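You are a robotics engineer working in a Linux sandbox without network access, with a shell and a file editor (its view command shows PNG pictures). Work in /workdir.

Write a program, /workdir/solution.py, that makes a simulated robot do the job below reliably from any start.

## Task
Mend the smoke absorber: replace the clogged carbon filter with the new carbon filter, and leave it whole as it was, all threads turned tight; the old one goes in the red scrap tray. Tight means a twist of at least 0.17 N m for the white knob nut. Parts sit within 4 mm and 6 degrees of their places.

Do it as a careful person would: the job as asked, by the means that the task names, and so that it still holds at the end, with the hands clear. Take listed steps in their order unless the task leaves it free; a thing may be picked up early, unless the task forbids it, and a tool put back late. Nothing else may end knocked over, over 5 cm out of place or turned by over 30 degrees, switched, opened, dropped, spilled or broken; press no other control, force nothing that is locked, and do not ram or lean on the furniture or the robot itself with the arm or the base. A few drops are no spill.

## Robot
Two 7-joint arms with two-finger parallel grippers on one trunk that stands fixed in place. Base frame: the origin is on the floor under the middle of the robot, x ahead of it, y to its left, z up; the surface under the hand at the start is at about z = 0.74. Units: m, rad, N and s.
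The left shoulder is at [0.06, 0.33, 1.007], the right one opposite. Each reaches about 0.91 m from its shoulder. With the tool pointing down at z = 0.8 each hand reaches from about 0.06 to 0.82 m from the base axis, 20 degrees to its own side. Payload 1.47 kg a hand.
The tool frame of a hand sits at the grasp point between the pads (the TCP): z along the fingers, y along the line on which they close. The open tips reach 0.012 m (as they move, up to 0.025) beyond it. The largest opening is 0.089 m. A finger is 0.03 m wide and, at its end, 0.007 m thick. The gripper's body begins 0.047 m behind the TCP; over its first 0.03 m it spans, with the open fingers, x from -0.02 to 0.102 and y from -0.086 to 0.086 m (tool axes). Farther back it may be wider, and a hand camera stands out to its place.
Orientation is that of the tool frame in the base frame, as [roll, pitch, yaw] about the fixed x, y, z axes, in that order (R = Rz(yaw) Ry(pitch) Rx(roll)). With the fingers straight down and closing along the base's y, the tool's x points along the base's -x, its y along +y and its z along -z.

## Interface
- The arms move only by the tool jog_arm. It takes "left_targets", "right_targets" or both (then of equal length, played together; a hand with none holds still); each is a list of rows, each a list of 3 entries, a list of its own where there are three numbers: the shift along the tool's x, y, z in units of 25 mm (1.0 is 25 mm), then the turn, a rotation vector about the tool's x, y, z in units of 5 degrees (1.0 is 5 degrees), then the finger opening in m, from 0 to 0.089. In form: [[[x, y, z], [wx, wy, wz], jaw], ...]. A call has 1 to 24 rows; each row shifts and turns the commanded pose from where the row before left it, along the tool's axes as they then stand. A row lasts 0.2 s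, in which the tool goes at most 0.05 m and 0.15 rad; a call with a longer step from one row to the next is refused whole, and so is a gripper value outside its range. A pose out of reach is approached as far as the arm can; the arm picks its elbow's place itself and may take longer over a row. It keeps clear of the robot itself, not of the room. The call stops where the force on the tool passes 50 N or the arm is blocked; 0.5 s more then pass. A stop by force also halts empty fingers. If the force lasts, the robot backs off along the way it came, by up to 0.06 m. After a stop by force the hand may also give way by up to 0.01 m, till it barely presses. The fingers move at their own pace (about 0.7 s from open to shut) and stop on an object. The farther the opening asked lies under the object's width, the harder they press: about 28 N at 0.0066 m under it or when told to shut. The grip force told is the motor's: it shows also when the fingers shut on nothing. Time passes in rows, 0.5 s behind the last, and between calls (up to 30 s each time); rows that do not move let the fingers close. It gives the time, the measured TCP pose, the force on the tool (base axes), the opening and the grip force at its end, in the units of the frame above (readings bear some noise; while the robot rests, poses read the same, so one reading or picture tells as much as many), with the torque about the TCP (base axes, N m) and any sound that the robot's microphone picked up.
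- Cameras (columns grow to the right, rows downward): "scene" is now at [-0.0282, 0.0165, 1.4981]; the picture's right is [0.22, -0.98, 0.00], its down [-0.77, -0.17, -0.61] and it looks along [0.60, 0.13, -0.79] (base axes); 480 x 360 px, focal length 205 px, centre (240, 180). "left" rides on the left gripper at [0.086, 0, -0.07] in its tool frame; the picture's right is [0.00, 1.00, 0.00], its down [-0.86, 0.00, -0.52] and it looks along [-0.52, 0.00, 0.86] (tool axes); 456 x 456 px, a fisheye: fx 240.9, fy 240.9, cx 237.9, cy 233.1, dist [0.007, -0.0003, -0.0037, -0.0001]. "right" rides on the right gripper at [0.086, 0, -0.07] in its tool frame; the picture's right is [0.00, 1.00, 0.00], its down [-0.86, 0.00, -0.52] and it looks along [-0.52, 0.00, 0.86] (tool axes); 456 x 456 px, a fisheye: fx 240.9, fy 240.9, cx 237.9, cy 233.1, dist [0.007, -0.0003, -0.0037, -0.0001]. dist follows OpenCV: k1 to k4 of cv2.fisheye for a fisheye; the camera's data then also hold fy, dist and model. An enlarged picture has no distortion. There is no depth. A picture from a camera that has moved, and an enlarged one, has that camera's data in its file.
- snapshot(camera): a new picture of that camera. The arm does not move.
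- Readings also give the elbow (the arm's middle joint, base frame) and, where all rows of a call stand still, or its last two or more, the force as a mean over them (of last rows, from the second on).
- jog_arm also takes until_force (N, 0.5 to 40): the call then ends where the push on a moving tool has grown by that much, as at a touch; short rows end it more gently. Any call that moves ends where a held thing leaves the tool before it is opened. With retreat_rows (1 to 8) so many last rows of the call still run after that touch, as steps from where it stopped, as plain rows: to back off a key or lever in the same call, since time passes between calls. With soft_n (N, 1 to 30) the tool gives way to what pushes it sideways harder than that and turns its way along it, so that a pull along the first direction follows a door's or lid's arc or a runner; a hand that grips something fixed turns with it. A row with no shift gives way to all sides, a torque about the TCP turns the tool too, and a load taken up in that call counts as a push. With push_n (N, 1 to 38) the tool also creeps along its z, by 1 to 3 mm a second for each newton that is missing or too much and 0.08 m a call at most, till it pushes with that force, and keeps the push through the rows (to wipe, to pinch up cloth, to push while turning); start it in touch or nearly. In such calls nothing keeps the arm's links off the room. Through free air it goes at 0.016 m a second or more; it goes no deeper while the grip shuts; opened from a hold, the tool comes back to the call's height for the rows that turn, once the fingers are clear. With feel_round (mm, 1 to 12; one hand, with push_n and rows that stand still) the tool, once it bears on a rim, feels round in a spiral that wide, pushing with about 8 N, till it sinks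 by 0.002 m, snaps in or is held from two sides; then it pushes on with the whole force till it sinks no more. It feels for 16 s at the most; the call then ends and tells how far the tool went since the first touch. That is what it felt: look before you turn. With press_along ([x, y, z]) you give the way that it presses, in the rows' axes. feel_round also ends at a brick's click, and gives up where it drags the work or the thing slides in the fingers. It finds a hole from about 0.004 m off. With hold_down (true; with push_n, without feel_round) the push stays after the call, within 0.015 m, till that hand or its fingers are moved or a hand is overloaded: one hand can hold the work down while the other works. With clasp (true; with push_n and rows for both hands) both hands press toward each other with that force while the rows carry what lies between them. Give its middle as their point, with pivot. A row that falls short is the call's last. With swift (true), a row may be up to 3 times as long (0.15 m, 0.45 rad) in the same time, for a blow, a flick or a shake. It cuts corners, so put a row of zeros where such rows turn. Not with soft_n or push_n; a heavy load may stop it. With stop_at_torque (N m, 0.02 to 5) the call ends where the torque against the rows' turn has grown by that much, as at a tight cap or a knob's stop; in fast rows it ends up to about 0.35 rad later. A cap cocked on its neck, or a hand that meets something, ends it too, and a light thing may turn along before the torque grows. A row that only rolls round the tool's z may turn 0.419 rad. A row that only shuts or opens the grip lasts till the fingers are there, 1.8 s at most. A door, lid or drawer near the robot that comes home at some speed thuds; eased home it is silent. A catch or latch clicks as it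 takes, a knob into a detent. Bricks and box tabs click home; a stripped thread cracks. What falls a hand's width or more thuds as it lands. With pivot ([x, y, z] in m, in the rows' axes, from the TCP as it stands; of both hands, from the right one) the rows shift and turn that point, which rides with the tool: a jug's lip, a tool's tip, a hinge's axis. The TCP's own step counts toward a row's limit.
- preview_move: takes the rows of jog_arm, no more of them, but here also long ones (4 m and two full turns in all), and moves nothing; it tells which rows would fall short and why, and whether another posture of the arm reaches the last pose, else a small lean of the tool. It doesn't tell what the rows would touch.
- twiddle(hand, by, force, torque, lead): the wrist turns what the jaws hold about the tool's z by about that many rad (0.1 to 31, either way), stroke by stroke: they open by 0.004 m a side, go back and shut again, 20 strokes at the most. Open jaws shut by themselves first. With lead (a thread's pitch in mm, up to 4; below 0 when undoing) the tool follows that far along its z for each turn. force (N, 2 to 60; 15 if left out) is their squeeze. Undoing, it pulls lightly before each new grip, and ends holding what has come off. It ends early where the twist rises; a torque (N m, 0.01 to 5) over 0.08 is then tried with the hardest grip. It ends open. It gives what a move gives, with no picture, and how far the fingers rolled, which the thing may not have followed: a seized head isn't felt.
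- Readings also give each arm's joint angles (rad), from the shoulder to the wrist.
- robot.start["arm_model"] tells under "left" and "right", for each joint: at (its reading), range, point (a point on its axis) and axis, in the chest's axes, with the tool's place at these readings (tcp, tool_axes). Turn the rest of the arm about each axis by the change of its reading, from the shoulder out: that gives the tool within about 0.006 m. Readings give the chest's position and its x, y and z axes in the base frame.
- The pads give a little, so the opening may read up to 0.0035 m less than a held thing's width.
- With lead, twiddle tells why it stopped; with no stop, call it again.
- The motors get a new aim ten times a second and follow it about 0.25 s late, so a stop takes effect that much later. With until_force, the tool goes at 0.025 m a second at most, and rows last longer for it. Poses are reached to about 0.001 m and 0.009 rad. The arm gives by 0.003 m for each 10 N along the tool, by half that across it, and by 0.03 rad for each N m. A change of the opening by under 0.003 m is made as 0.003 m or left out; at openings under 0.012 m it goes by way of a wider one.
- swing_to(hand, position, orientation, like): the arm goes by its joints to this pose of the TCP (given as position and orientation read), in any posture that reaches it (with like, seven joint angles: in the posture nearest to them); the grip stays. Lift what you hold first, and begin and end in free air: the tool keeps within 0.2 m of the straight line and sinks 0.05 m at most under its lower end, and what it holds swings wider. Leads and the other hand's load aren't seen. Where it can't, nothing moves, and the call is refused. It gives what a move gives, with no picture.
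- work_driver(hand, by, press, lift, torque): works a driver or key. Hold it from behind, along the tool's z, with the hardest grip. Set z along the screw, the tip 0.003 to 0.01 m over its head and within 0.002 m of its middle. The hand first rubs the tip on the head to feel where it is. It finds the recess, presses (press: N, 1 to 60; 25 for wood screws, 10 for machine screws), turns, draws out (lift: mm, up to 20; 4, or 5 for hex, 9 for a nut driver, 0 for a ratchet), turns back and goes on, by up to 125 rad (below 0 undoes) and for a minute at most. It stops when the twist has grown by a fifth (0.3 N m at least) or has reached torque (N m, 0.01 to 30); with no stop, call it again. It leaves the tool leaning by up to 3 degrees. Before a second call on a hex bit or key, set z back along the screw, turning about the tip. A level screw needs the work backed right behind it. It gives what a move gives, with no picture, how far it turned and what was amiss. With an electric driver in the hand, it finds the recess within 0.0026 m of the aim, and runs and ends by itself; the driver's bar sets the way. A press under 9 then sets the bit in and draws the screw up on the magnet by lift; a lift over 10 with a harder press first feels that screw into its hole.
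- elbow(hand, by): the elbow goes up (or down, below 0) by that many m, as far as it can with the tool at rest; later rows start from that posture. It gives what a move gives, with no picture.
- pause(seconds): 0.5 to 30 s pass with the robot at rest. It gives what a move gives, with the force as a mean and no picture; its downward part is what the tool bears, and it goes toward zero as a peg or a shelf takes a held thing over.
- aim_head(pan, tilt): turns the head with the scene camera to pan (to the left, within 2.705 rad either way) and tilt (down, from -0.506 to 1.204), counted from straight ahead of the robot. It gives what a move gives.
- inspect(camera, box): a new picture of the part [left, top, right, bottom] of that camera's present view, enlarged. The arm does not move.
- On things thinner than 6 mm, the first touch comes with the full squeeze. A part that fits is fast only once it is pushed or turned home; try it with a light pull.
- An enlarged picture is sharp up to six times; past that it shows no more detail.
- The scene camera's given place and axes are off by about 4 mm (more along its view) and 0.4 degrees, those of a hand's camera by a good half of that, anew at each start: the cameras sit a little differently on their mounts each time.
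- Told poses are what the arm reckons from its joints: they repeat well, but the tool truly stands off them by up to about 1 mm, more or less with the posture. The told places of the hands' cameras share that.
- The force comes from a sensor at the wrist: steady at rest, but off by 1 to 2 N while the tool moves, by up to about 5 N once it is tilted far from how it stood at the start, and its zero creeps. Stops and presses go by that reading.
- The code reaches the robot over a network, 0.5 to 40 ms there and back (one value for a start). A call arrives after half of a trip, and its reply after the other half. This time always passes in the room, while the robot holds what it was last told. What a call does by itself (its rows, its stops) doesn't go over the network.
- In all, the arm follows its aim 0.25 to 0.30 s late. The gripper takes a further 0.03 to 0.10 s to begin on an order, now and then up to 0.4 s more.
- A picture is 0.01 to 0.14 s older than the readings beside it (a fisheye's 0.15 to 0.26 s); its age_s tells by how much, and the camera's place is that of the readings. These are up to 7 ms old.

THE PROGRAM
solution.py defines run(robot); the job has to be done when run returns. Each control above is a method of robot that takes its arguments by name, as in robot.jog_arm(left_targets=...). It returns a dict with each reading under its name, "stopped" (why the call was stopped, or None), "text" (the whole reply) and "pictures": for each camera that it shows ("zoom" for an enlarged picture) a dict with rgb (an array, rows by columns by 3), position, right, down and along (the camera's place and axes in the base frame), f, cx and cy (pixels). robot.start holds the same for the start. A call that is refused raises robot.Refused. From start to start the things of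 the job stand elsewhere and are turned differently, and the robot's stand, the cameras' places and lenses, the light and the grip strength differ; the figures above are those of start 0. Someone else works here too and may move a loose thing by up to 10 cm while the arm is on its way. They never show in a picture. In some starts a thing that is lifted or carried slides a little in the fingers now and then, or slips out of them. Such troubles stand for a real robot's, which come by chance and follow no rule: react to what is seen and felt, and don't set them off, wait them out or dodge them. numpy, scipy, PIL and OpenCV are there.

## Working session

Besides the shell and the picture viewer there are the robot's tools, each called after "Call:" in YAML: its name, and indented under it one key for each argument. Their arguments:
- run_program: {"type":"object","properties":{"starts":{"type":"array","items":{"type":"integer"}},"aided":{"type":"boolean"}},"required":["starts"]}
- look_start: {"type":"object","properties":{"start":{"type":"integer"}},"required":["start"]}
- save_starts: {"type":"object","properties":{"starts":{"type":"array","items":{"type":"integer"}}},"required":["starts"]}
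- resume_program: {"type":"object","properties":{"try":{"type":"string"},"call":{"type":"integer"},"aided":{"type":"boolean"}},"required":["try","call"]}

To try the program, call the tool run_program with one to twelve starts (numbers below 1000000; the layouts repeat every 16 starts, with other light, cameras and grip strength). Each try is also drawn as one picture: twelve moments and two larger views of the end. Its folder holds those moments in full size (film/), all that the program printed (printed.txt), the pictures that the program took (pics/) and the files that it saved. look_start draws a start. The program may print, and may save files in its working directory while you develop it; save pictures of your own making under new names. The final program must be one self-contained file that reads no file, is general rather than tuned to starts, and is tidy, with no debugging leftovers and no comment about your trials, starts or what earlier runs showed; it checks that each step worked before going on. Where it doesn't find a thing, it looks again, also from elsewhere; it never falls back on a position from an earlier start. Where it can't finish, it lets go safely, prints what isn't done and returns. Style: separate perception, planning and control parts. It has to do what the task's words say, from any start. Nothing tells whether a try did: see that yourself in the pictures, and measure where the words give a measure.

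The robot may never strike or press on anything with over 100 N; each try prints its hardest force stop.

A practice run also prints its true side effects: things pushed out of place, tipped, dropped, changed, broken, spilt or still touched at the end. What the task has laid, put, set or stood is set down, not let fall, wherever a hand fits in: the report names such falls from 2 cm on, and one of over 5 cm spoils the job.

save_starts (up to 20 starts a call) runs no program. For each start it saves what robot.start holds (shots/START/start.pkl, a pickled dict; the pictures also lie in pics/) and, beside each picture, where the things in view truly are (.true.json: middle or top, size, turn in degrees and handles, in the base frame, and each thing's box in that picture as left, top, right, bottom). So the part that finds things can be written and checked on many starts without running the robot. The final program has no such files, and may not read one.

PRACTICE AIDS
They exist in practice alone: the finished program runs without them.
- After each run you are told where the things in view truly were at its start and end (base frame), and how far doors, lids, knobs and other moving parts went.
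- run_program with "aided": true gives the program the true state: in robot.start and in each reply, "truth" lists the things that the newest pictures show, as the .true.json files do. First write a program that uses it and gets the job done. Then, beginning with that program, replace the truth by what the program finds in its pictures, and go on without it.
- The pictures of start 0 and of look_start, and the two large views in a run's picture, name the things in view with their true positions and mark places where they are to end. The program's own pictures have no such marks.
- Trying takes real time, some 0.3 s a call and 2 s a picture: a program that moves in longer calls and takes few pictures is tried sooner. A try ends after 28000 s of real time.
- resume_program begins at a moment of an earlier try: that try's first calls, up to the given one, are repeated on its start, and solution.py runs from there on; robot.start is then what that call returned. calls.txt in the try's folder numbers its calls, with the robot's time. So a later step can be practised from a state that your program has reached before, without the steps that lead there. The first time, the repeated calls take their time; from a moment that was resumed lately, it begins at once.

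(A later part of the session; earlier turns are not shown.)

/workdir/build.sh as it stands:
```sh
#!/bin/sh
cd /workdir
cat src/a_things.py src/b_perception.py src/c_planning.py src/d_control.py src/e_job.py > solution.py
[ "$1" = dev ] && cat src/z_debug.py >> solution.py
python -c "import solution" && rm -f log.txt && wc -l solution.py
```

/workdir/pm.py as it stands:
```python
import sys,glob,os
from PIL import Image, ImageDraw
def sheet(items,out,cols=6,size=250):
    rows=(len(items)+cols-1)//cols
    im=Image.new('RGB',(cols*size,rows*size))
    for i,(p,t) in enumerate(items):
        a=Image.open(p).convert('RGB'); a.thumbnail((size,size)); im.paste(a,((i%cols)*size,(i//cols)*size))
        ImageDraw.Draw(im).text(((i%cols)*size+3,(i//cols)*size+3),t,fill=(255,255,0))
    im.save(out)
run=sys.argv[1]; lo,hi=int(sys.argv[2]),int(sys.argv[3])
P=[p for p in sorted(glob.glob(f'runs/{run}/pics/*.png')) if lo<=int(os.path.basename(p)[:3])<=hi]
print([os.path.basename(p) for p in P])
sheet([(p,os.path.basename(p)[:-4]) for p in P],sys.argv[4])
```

View /workdir/runs/044_start310/film.png

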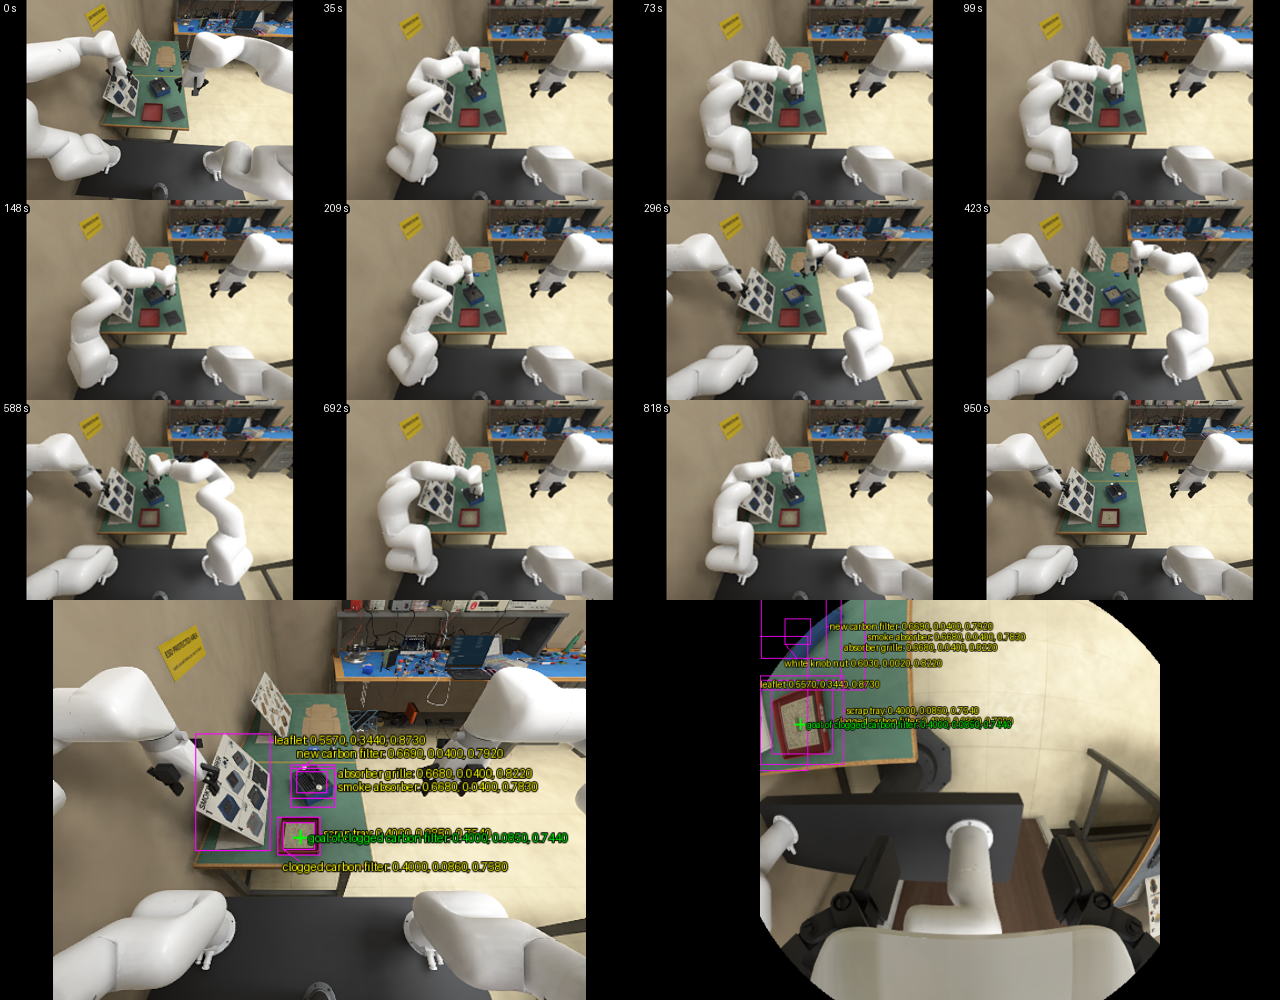

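View /workdir/m300.png

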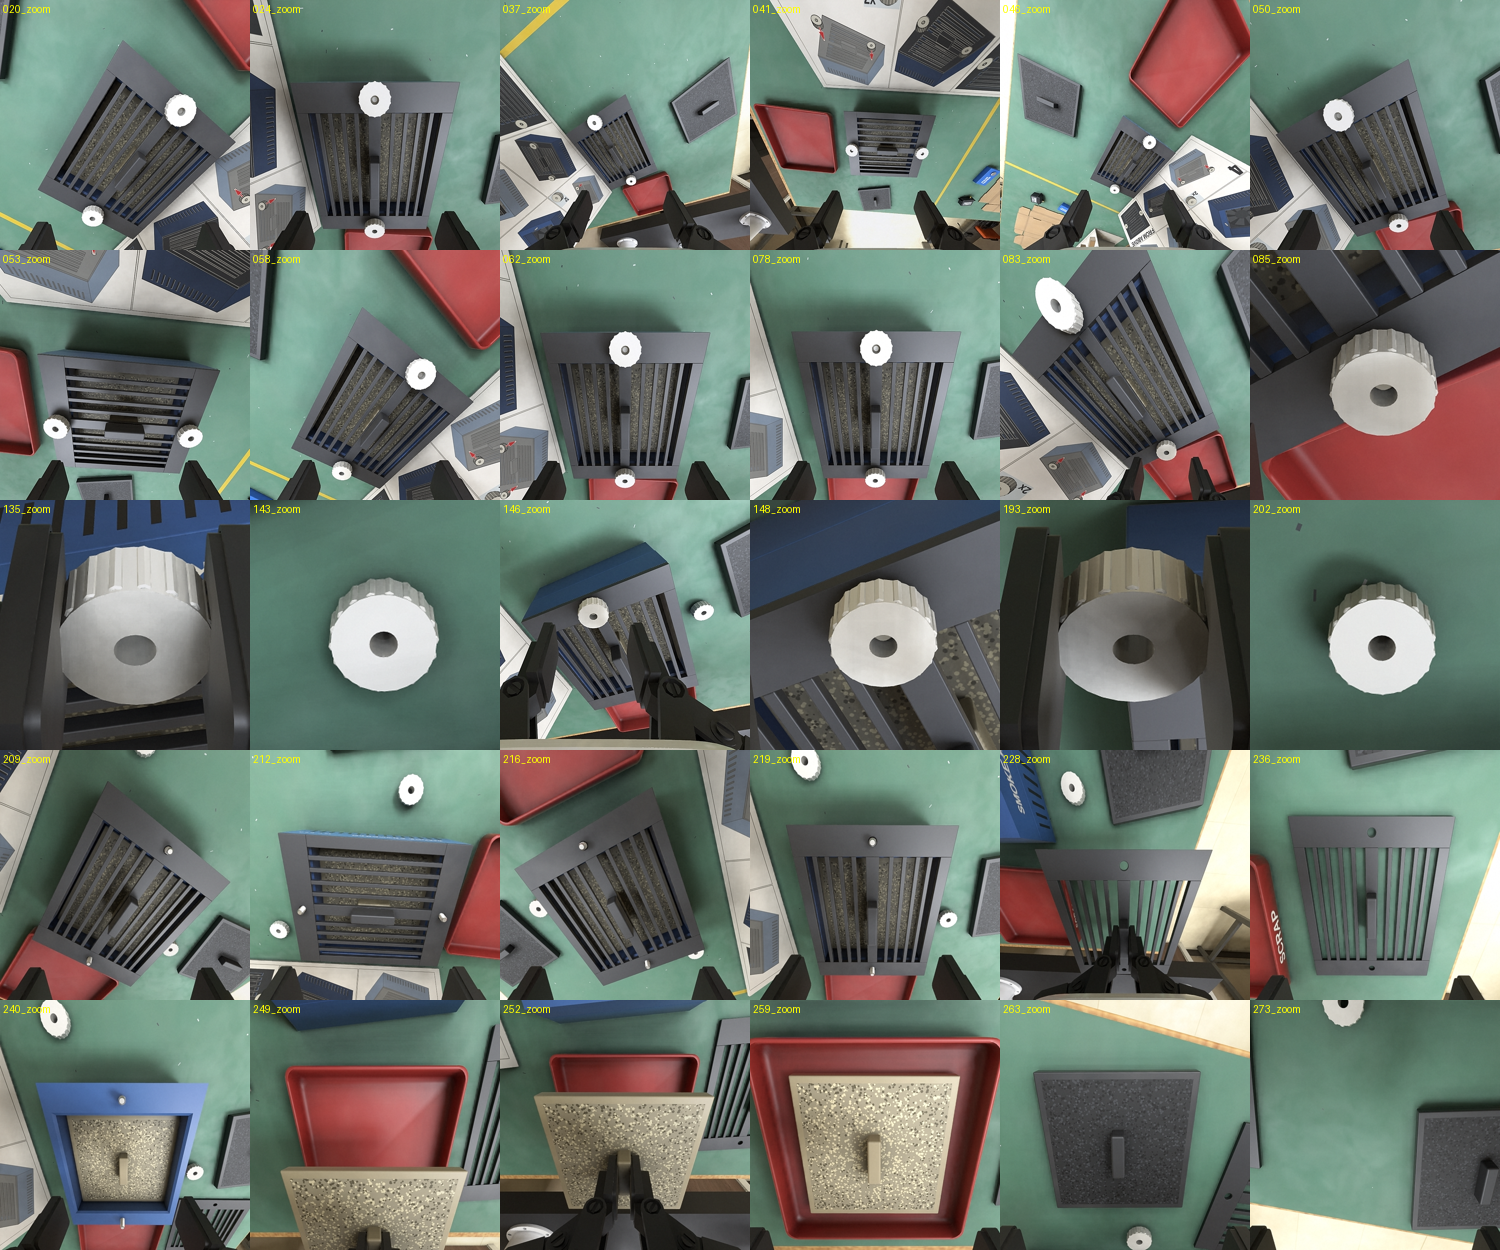

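```bash
cd /workdir && python pm.py 044_start306 360 470 m306.png && python pm.py 044_start309 255 350 m309.png
```

```text
['368_zoom.png', '379_zoom.png', '382_zoom.png', '385_zoom.png', '389_zoom.png', '393_zoom.png', '396_zoom.png', '400_zoom.png', '404_zoom.png', '407_zoom.png', '411_zoom.png', '415_zoom.png', '424_zoom.png', '427_zoom.png', '430_zoom.png', '442_zoom.png', '444_zoom.png']
['256_zoom.png', '259_zoom.png', '267_zoom.png', '275_zoom.png', '285_zoom.png', '289_zoom.png', '293_zoom.png', '296_zoom.png', '299_zoom.png', '304_zoom.png', '307_zoom.png', '316_zoom.png', '319_zoom.png', '327_zoom.png', '334_zoom.png', '349_zoom.png']
```

```bash
cd /workdir && python - <<'E'
from PIL import Image
a=Image.open('m306.png');b=Image.open('m309.png')
im=Image.new('RGB',(a.width,a.height+b.height));im.paste(a,(0,0));im.paste(b,(0,a.height));im.save('m.png')
E
```

```text
(no output)
```

View /workdir/m.png

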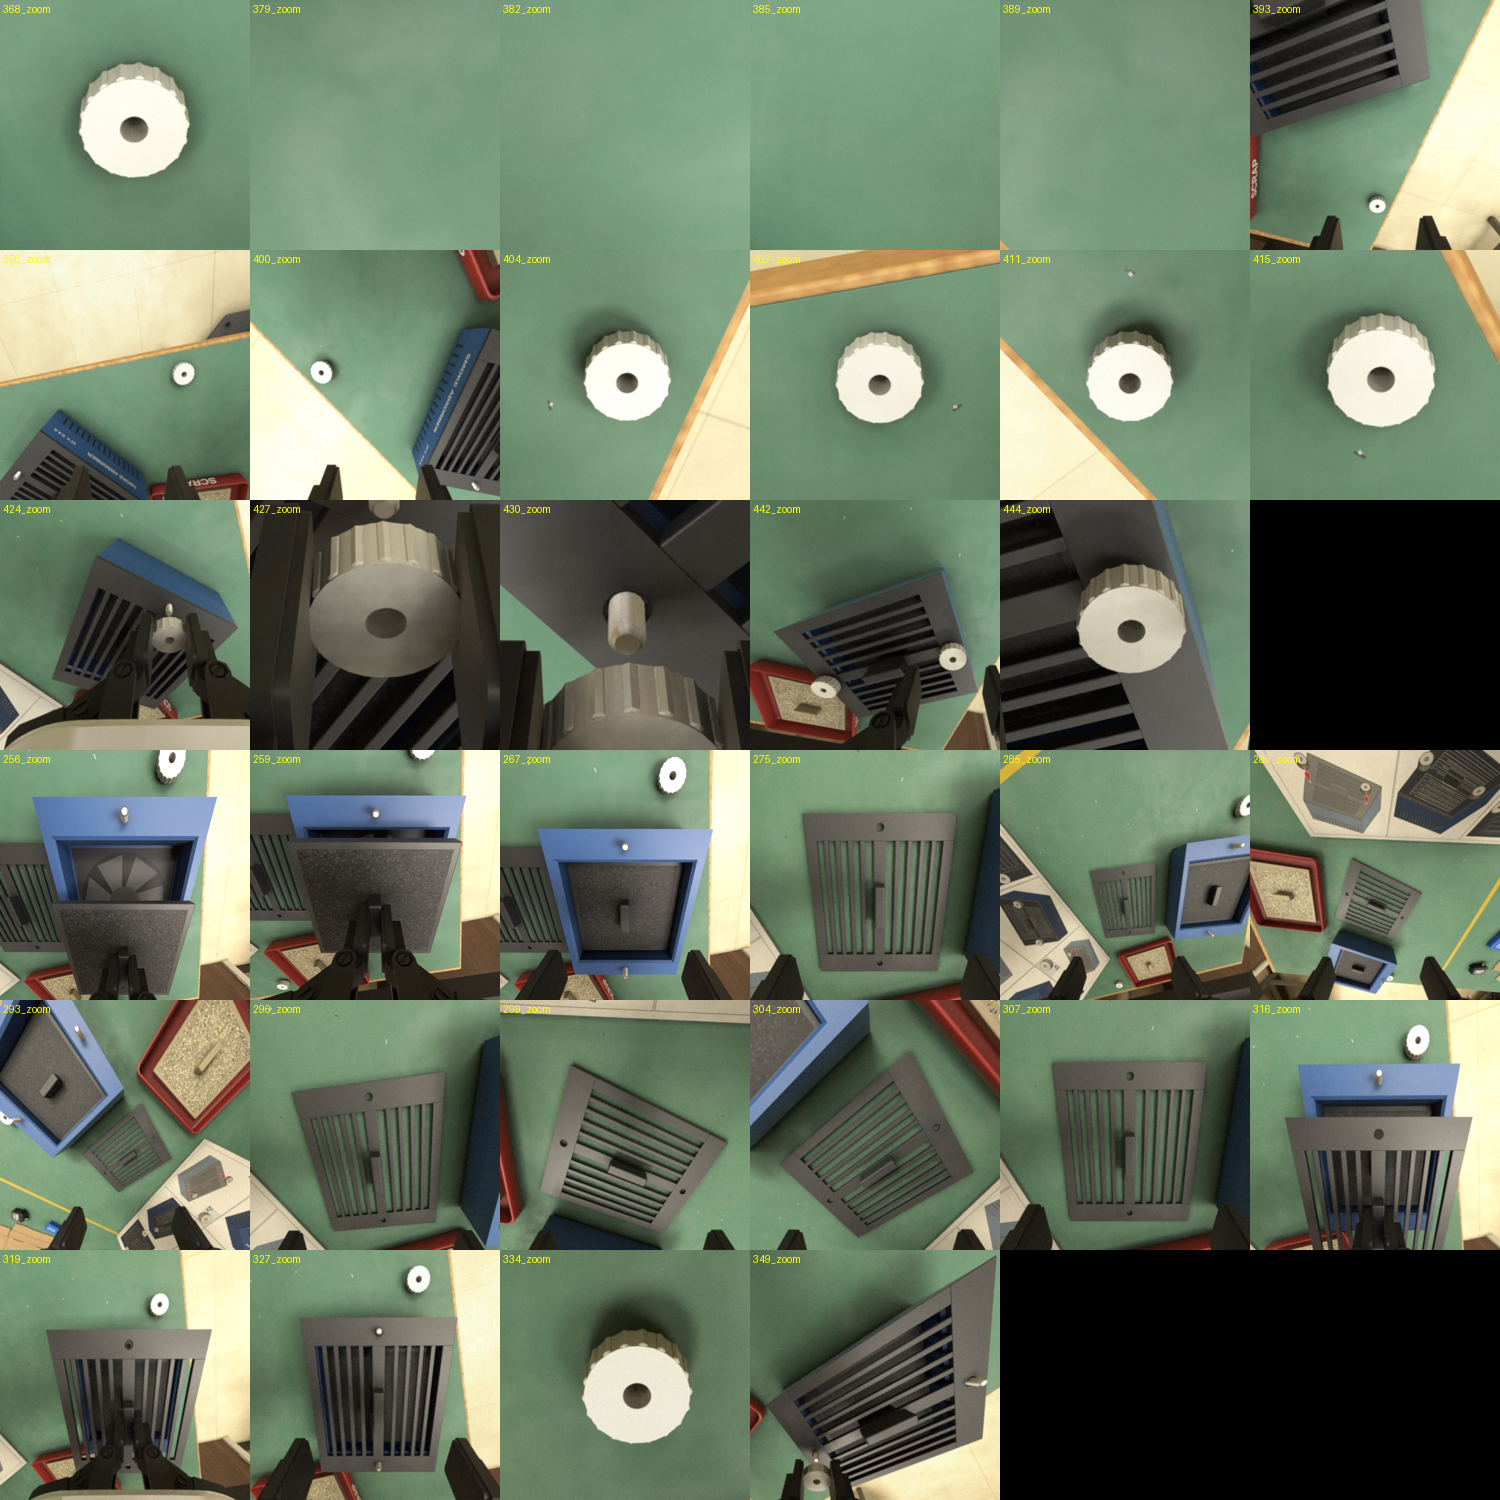

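```bash
cd /workdir && cat src/x_end.py && echo ------- && head -40 src/x_model.py && tail -3 runs/044_start305/calls.txt runs/044_start302/calls.txt && ./build.sh dev && cat src/x_model.py src/x_end.py >> solution.py && python -c "import solution"
```

```text
class _Proxy:
    def __init__(self, robot):
        self._r = robot
        self.start = dict(robot.start)
        if 'arm_model' not in self.start:
            print('no arm model in the resumed start')
            self.start['arm_model'] = _MODEL
        self.start['pictures'] = {s: robot.snapshot(camera=s)['pictures'][s] for s in SIDES}
    def __getattr__(self, name): return getattr(self._r, name)
def _probe(job, nut):
    hand, _ = job.reach_for(nut, 0.0)
    def yaw():
        t = true_of(nut.name, nut.pose); a = true_of('smoke absorber', nut.pose); return t['yaw'] - a['yaw'] if t and a else np.nan
    def tq(): return hand._reading('ft_torque')[2]
    y0 = yaw(); pts = []; t = true_of(nut.name, nut.pose); a = true_of('smoke absorber', nut.pose)
    print(nut.name, 'at', t['centre'], t['foot_top_z'], 'turn from the absorber %.0f' % wrap(y0, 360), 'tilt', t['tilt'])
    hand.set_jaw(SHUT); hand.roll(-1.3)
    for k in range(18):
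        hand.roll(0.3 if k < 1 else 0.07); pts.append((wrap(yaw() - y0, 360), tq()))
    pts = np.array(pts); use = (pts[:, 1] > 0.08) & (np.r_[0, -np.diff(pts[:, 0])] >= 3)
    print('  end twist about %.2f' % np.mean(pts[use, 1] + 0.0095 * pts[use, 0]), ' '.join(f'{t:.2f}/{y:.0f}' for y, t in pts[3:]))
    hand.set_jaw(opening_for(NUT)); job.handler.withdraw(hand)
def _run(robot):
    job = Job(_Proxy(robot)); kit = job.kit
    kit.put(kit.old_filter, kit.tray.pose @ frame((0, 0, TRAY_FLOOR)), kit.tray)
    kit.put(kit.new_filter, kit.absorber.pose @ frame((0, 0, FILTER_SEAT)), kit.absorber)
    job.scout.survey()
    ab = kit.absorber
    job.scout.calibrate(job.scout.nearest_hand(ab.middle))
    poses, gaps = job.planner.room.spots(ab.shape, ab.pose, (ab,), 0.2, np.radians(np.arange(-90, 91, 15)))
    costs = 6 * apart(poses, ab.pose) + 0.5 * abs(wrap(yaw_of(poses) - yaw_of(ab.pose))) + 3 * shortfall(gaps, 0.025, 0.008)
    for end in (-1, 1):
        costs += np.min([job.planner.wrench_costs(side, poses @ frame((end * STUD_X, 0, NUT_SEAT))) for side in SIDES], axis=0)
    job.handler.move(ab, Goals(poses, costs=costs))
    for nut in job.kit.nuts: _probe(job, nut)
-------

_MODEL = {'left': {'at': [1.0191, -0.67579, -0.55275, 2.10993, -0.3351, 1.62752, -2.59059], 'range': [[-3.05433, 3.05433], [-2.02458, 2.05949], [-3.05433, 3.05433], [-0.05236, 3.15905], [-3.05433, 3.05433], [-1.65806, 3.10669], [-3.05433, 3.05433]], 'point': [[0.06, 0.33, 0.0], [0.06, 0.33, 0.0], [-0.0361, 0.4861, 0.2286], [0.0057, 0.4709, 0.2565], [0.3069, 0.3158, 0.3489], [0.3069, 0.3158, 0.3489], [0.3716, 0.276, 0.2519]], 'axis': [[0.0, 0.0, -1.0], [0.8516, 0.5242, 0.0], [0.3279, -0.5327, -0.7802], [0.51, 0.795, -0.3285], [-0.8508, 0.5225, -0.0564], [0.5234, 0.8521, -0.0001], [0.0003, 0.0, 1.0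]], 'slides': [False, False, False, False, False, False, False], 'tcp': [0.3716, 0.276, 0.1021], 'tool_axes': [[-1.0, -0.0002, 0.0003], [-0.0002, 1.0, 0.0], [-0.0003, 0.0, -1.0]]}, 'right': {'at': [0.22131, 0.392, 0.2885, 1.31266, -0.10926, 1.45002, -2.64086], 'range': [[-3.05433, 3.05433], [-2.02458, 2.05949], [-3.05433, 3.05433], [-0.05236, 3.15905], [-3.05433, 3.05433], [-1.65806, 3.10669], [-3.05433, 3.05433]], 'point': [[0.06, -0.33, 0.0], [0.06, -0.33, 0.0], [0.1692, -0.3054, 0.2708], [0.2113, -0.2807, 0.2515], [0.5215, -0.1201, 0.2875], [0.5215, -0.1201, 0.2875], [0.5883, -0.0834, 0.1907]], 'axis': [[0.0, 0.0, 1.0], [-0.2194, 0.9756, 0.0], [0.3728, 0.0838, 0.9241], [-0.4669, 0.8776, 0.1087], [0.8705, 0.4778, -0.1182], [-0.4811, 0.8767, 0.0004], [0.0018, 0.0015, -1.0]], 'slides': [False, False, False, False, False, False, False], 'tcp': [0.5886, -0.0832, 0.0409], 'tool_axes': [[-1.0, -0.0012, -0.0018], [-0.0012, 1.0, 0.0015], [0.0018, 0.0015, -1.0]]}}tail: option used in invalid context -- 3
```

Call:
resume_program:
  try: "044_start305"
  call: 490
  aided: true

```text
start 305: the program crashed; ended at 909 s after 0 calls; force stops 0; side effects: none; picture: runs/045_start305/film.png
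truly, at the start (base frame, m): smoke absorber middle [0.684, -0.016, 0.783], turned 35.0 degrees; new carbon filter middle [0.446, -0.104, 0.754], turned 12.0 degrees; absorber grille middle [0.684, -0.016, 0.822], turned 35.0 degrees; white knob nut middle [0.623, -0.059, 0.822], turned 35.0 degrees; white knob nut middle [0.746, 0.027, 0.822], turned 35.0 degrees; clogged carbon filter middle [0.684, -0.016, 0.792], turned 35.0 degrees; red scrap tray top [0.4, 0.085, 0.744], turned 0.0 degrees; scrap tray middle [0.4, 0.085, 0.754], turned 0.0 degrees; leaflet middle [0.646, 0.345, 0.873], turned 3.0 degrees
truly, at the end (base frame, m): smoke absorber middle [0.685, -0.016, 0.783], turned 35.0 degrees; new carbon filter middle [0.687, -0.015, 0.792], turned 35.0 degrees; absorber grille middle [0.685, -0.016, 0.822], turned 35.0 degrees; white knob nut middle [0.624, -0.059, 0.822], turned -47.0 degrees; white knob nut middle [0.747, 0.027, 0.822], turned 36.0 degrees; clogged carbon filter middle [0.4, 0.085, 0.758], turned 0.0 degrees; red scrap tray top [0.4, 0.085, 0.744], turned 0.0 degrees; leaflet middle [0.646, 0.345, 0.873], turned 3.0 degrees; scrap tray middle [0.4, 0.085, 0.754], turned 0.0 degrees
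truly, parts that move: brown kit box inner wall turns from 90 (shut) to 0 (open) degrees: 0 at the start, 0 to 0 on the way, 0 at the end; brown kit box wall top turns from 90 (shut) to 0 (open) degrees: -0 at the start, -0 to -0 on the way, -0 at the end; brown kit box left front ear turns from 90 (shut) to 0 (open) degrees: -0 at the start, -0 to -0 on the way, -0 at the end; brown kit box front wall turns from 90 (shut) to 0 (open) degrees: -0 at the start, -0 to -0 on the way, -0 at the end; brown kit box right front ear turns from 90 (shut) to 0 (open) degrees: -0 at the start, -0 to -0 on the way, -0 at the end
Traceback (most recent call last):
  File "solution.py", line 2026, in run
    job = Job(robot)
  File "solution.py", line 1840, in __init__
    self.hands = {side: Hand(rig, side) for side in SIDES}
                        ~~~~^^^^^^^^^^^
  File "solution.py", line 1228, in __init__
    self.lens = rig.readings["pictures"][side]
                ~~~~~~~~~~~~~~~~~~~~~~~~^^^^^^
KeyError: 'left'
```

```bash
cd /workdir && ./build.sh dev && cat src/x_model.py src/x_end.py >> solution.py && python -c "import solution" && grep -n "^def run\|^def _run\|_run *=" solution.py
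```

```text
2150 solution.py
2025:def run(robot):
2142:_run = run
2143:def run(robot):
2176:def _run(robot):
```

Call:
resume_program:
  try: "044_start305"
  call: 490
  aided: true

```text
start 305: the program ran to its end; ended at 1035 s after 109 calls; force stops 0; side effects: none; picture: runs/046_start305/film.png
truly, at the start (base frame, m): smoke absorber middle [0.684, -0.016, 0.783], turned 35.0 degrees; new carbon filter middle [0.446, -0.104, 0.754], turned 12.0 degrees; absorber grille middle [0.684, -0.016, 0.822], turned 35.0 degrees; white knob nut middle [0.623, -0.059, 0.822], turned 35.0 degrees; white knob nut middle [0.746, 0.027, 0.822], turned 35.0 degrees; clogged carbon filter middle [0.684, -0.016, 0.792], turned 35.0 degrees; red scrap tray top [0.4, 0.085, 0.744], turned 0.0 degrees; scrap tray middle [0.4, 0.085, 0.754], turned 0.0 degrees; leaflet middle [0.646, 0.345, 0.873], turned 3.0 degrees
truly, at the end (base frame, m): smoke absorber middle [0.626, 0.034, 0.783], turned 35.0 degrees; new carbon filter middle [0.627, 0.035, 0.792], turned 35.0 degrees; absorber grille middle [0.626, 0.034, 0.822], turned 35.0 degrees; white knob nut middle [0.564, -0.009, 0.822], turned -50.0 degrees; white knob nut middle [0.688, 0.077, 0.822], turned 37.0 degrees; clogged carbon filter middle [0.4, 0.085, 0.758], turned 0.0 degrees; red scrap tray top [0.4, 0.085, 0.744], turned 0.0 degrees; leaflet middle [0.646, 0.345, 0.873], turned 3.0 degrees; scrap tray middle [0.4, 0.085, 0.754], turned 0.0 degrees; pulse tester middle [0.985, 0.04, 0.75], turned 80.0 degrees; servo motor middle [0.984, -0.077, 0.75], turned 12.0 degrees; brown kit box inner wall middle [1.073, -0.01, 0.741], turned to 0.0 degrees (shut 90.0, open 0.0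)
truly, parts that move: brown kit box inner wall turns from 90 (shut) to 0 (open) degrees: 0 at the start, 0 to 0 on the way, 0 at the end; brown kit box left front ear turns from 90 (shut) to 0 (open) degrees: -0 at the start, -0 to -0 on the way, -0 at the end
first nut at [0.565, -0.009, 0.822] [0.815, 0.83] turn from the absorber -83 tilt 0
  end twist about 0.31 0.01/44 0.03/40 0.02/36 0.05/32 0.07/28 0.05/24 0.13/20 0.18/16 0.17/13 0.20/9 0.33/6 0.24/3 0.29/0 0.45/-2 0.33/-2
second nut at [0.688, 0.077, 0.822] [0.815, 0.83] turn from the absorber 1 tilt 0
  end twist about 0.36 0.05/31 0.11/27 0.14/23 0.13/20 0.19/16 0.28/13 0.32/10 0.21/7 0.21/5 0.35/2 0.29/2 0.22/1 0.19/1 0.18/1 0.17/1
```

Call:
resume_program:
  try: "044_start308"
  call: 391
  aided: true

```text
start 308: the program ran to its end; ended at 885 s after 112 calls; force stops 0; side effects: none; picture: runs/047_start308/film.png
truly, at the start (base frame, m): smoke absorber middle [0.698, 0.046, 0.783], turned 52.0 degrees; new carbon filter middle [0.489, -0.107, 0.754], turned -23.0 degrees; absorber grille middle [0.698, 0.046, 0.822], turned 52.0 degrees; white knob nut middle [0.651, -0.013, 0.822], turned 52.0 degrees; white knob nut middle [0.745, 0.105, 0.822], turned 52.0 degrees; clogged carbon filter middle [0.698, 0.046, 0.792], turned 52.0 degrees; red scrap tray top [0.45, 0.085, 0.744], turned 0.0 degrees; scrap tray middle [0.45, 0.085, 0.754], turned 0.0 degrees; leaflet middle [0.674, 0.324, 0.873], turned 10.0 degrees
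truly, at the end (base frame, m): smoke absorber middle [0.67, 0.046, 0.783], turned 67.0 degrees; new carbon filter middle [0.671, 0.045, 0.792], turned 67.0 degrees; absorber grille middle [0.669, 0.045, 0.822], turned 67.0 degrees; white knob nut middle [0.64, -0.023, 0.822], turned 74.0 degrees; white knob nut middle [0.7, 0.115, 0.822], turned -11.0 degrees; clogged carbon filter middle [0.449, 0.085, 0.758], turned 90.0 degrees; red scrap tray top [0.45, 0.085, 0.744], turned 0.0 degrees; leaflet middle [0.674, 0.324, 0.873], turned 10.0 degrees; scrap tray middle [0.45, 0.085, 0.754], turned 0.0 degrees; pulse tester middle [1.035, 0.04, 0.75], turned 80.0 degrees; servo motor middle [1.034, -0.077, 0.75], turned 12.0 degrees
truly, parts that move: brown kit box inner wall turns from 90 (shut) to 0 (open) degrees: 0 at the start, 0 to 0 on the way, 0 at the end
first nut at [0.64, -0.023, 0.822] [0.815, 0.83] turn from the absorber 9 tilt 0
  end twist about 0.35 0.01/42 0.02/38 0.03/34 0.05/30 0.08/26 0.13/22 0.08/18 0.23/14 0.17/10 0.28/7 0.24/5 0.39/2 0.41/-1 0.27/-2 0.18/-2
second nut at [0.699, 0.115, 0.822] [0.815, 0.83] turn from the absorber -77 tilt 0
  end twist about 0.35 0.01/46 0.02/42 0.03/38 0.03/34 0.05/30 0.09/26 0.15/23 0.19/19 0.19/15 0.22/12 0.27/10 0.25/7 0.33/4 0.39/1 0.42/-1
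```

```bash
cd /workdir && for s in "309 236 252" "309 266 280" "305 322 336" "306 322 338" "300 19 33" "300 218 232" "310 157 170"; do set -- $s; echo "== $1"; sed -n "$2,$3p" runs/044_start$1/calls.txt | tr '\n' ';'; echo; done; grep -n "def _pick" -B2 -A32 src/*.py | cut -d- -f3- | cut -c1-140
```

```text
== 309
236 400.3 s swing_to;237 401.0 s jog_arm;238 401.0 s inspect;239 402.6 s jog_arm;240 403.3 s jog_arm;241 408.5 s jog_arm;242 409.7 s jog_arm;243 411.1 s jog_arm;244 412.5 s jog_arm;245 413.8 s swing_to;246 415.2 s jog_arm;247 416.0 s jog_arm;248 416.0 s inspect;249 419.1 s swing_to;250 419.9 s jog_arm;251 419.9 s inspect;252 423.0 s swing_to;
== 309
266 451.1 s swing_to;267 451.9 s jog_arm;268 451.9 s inspect;269 453.2 s jog_arm;270 454.0 s jog_arm;271 459.2 s jog_arm;272 460.1 s jog_arm;273 465.6 s jog_arm;274 468.0 s jog_arm;275 468.8 s jog_arm;276 468.8 s inspect;277 470.1 s jog_arm;278 470.9 s jog_arm;279 470.9 s inspect;280 471.8 s jog_arm;
== 305
322 586.9 s inspect;323 587.9 s jog_arm;324 588.7 s jog_arm;325 594.0 s jog_arm;326 595.2 s jog_arm;327 597.0 s jog_arm;328 598.3 s swing_to;329 599.5 s jog_arm;330 600.2 s jog_arm;331 600.3 s inspect;332 602.9 s swing_to;333 603.7 s jog_arm;334 603.7 s inspect;335 606.9 s swing_to;336 610.0 s swing_to;
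== 306
322 584.4 s swing_to;323 585.2 s jog_arm;324 585.2 s inspect;325 586.2 s jog_arm;326 587.0 s jog_arm;327 592.3 s jog_arm;328 593.5 s jog_arm;329 595.3 s jog_arm;330 597.8 s swing_to;331 600.3 s swing_to;332 601.5 s jog_arm;333 602.2 s jog_arm;334 602.2 s inspect;335 604.6 s swing_to;336 605.4 s jog_arm;337 605.4 s inspect;338 608.6 s swing_to;
== 300
19 32.0 s jog_arm;20 32.0 s inspect;21 33.7 s jog_arm;22 34.4 s jog_arm;23 38.0 s jog_arm;24 38.9 s jog_arm;25 40.1 s jog_arm;26 41.4 s jog_arm;27 42.1 s jog_arm;28 43.4 s swing_to;29 44.8 s jog_arm;30 45.5 s jog_arm;31 45.5 s inspect;32 48.6 s swing_to;33 49.4 s jog_arm;
== 300
218 379.4 s jog_arm;219 380.6 s jog_arm;220 382.1 s jog_arm;221 383.4 s jog_arm;222 384.2 s jog_arm;223 384.2 s inspect;224 386.2 s swing_to;225 387.0 s jog_arm;226 387.0 s inspect;227 388.3 s jog_arm;228 389.1 s jog_arm;229 394.0 s jog_arm;230 395.2 s jog_arm;231 396.7 s jog_arm;232 399.2 s swing_to;
== 310
157 281.3 s swing_to;158 282.1 s jog_arm;159 282.1 s inspect;160 283.8 s jog_arm;161 284.6 s jog_arm;162 288.1 s jog_arm;163 289.3 s jog_arm;164 291.7 s jog_arm;165 294.1 s jog_arm;166 295.1 s swing_to;167 296.4 s jog_arm;168 297.2 s jog_arm;169 297.2 s inspect;170 300.4 s swing_to;
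        return costs

src/c_planning.py:330:    def _pick_cost(self, side, thing, grasp):
        """Of taking a thing up with this grasp."""
        tool = thing.pose @ grasp
        failures = sum(np.allclose(tool, other, atol=0.15) for *who, other in self.failures if who == [thing, side])
        stance, = self._stance_costs(self.arms[side], thing, thing.pose[None], grasp, self.room.around(thing))
        return failures + stance

    def _goal_costs(self, arm, thing, grasp, goals):
        """Of setting a thing at each of the goals with this grasp."""
        turns = arm.turn(thing.pose @ grasp, goals.poses @ grasp)
        costs = goals.costs + 0.1 * abs(turns)
        if thing.shape is CLOSED_ABSORBER:
            costs[abs(turns) > np.pi] = np.inf
        return costs + self._stance_costs(arm, thing, goals.poses, grasp, (thing, goals.holder))

    def _options(self, thing, goals, sides):
        """For each arm and grasp that can take the thing: the costs of setting it at each goal."""
        for side, (grasp, cost) in product(sides, grasps(thing.shape, bool(thing.holder or goals.holder))):
            cost += self._pick_cost(side, thing, grasp) + tilt_of(thing.pose @ grasp @ DOWN) * thing.fallen
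            if np.isfinite(cost):
                yield side, grasp, cost + self._goal_costs(self.arms[side], thing, grasp, goals)

    def least_costs(self, thing, goals, sides=SIDES):
        options = [costs for _, _, costs in self._options(thing, goals, sides)]
        return np.min(options + [np.full(len(goals.poses), np.inf)], axis=0)

    def _way_is_clear(self, arm, thing, grasp, goal):
        """Whether the thing, lifted to its carrying height, gets to over the goal."""
        height = self.carry_height(thing)
        start, end = (raised(pose, max(height - pose[2, 3], 0)) @ grasp for pose in (thing.pose, goal))
        tools = path(start, end, arm.turn(start, end), 12)
        feet = place(tools @ np.linalg.inv(grasp), footprint(thing.shape))
        passed = self.room.things if height >= CARRY else (thing,)

            raise Trouble("a fallen nut does not stay upright")

src/e_job.py:263:    def _pick(self, thing, plan_for, sides=SIDES):
        """Looks at a thing, and takes it up as plan_for says; gives the hand."""
        def planned(among):
            if found := plan_for(among):
                return found
            raise Trouble(f"there is no way to move the {thing.name}")

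        plan = planned(sides)
        hand = self.hands[plan.side]
        try:
            self.scout.locate(hand, thing, plan.grasp)
            plan = planned([hand.side])
            if thing.fallen or abs(hand.arm.turn(hand.pose, thing.pose @ plan.grasp)) > 0.3:
                self.scout.look_from(hand, thing.pose @ plan.grasp, thing.shape)
            self.reach(hand, thing, plan.grasp)
            hand.take(thing, plan.grasp)
        except Trouble:
            self.planner.shun(thing, plan.side, plan.grasp)
            raise
        self.origin = None if thing.fallen else Goals(thing.pose, thing.holder)
        self.lift_off(hand)
        return hand

    def reach(self, hand, thing, grasp):
        """Brings the open fingers down around a thing's handle."""
        target = thing.pose @ grasp
        over = target @ frame((0, 0, -0.025 * thing.fallen))
        hand.set_jaw(opening_for(thing.shape))
        hand.settle(raised(over, max(hand.aim[2, 3] - over[2, 3] - 0.005, 0.0)))
        met = (thing.fallen and hand.feel(over)) or hand.feel(target)
        if met and np.linalg.norm(hand.pose[:3, 3] - target[:3, 3]) > 0.004:
            raise Trouble(f"the fingers met something over the {thing.name}")
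```

```bash
cd /workdir && ./build.sh && md5sum solution.py sol_final_044.py runs/044_start300/solution.py
```

```text
2035 solution.py
477693bd0fa09181f2e15deb6e9bf481  solution.py
477693bd0fa09181f2e15deb6e9bf481  sol_final_044.py
477693bd0fa09181f2e15deb6e9bf481  runs/044_start300/solution.py
```

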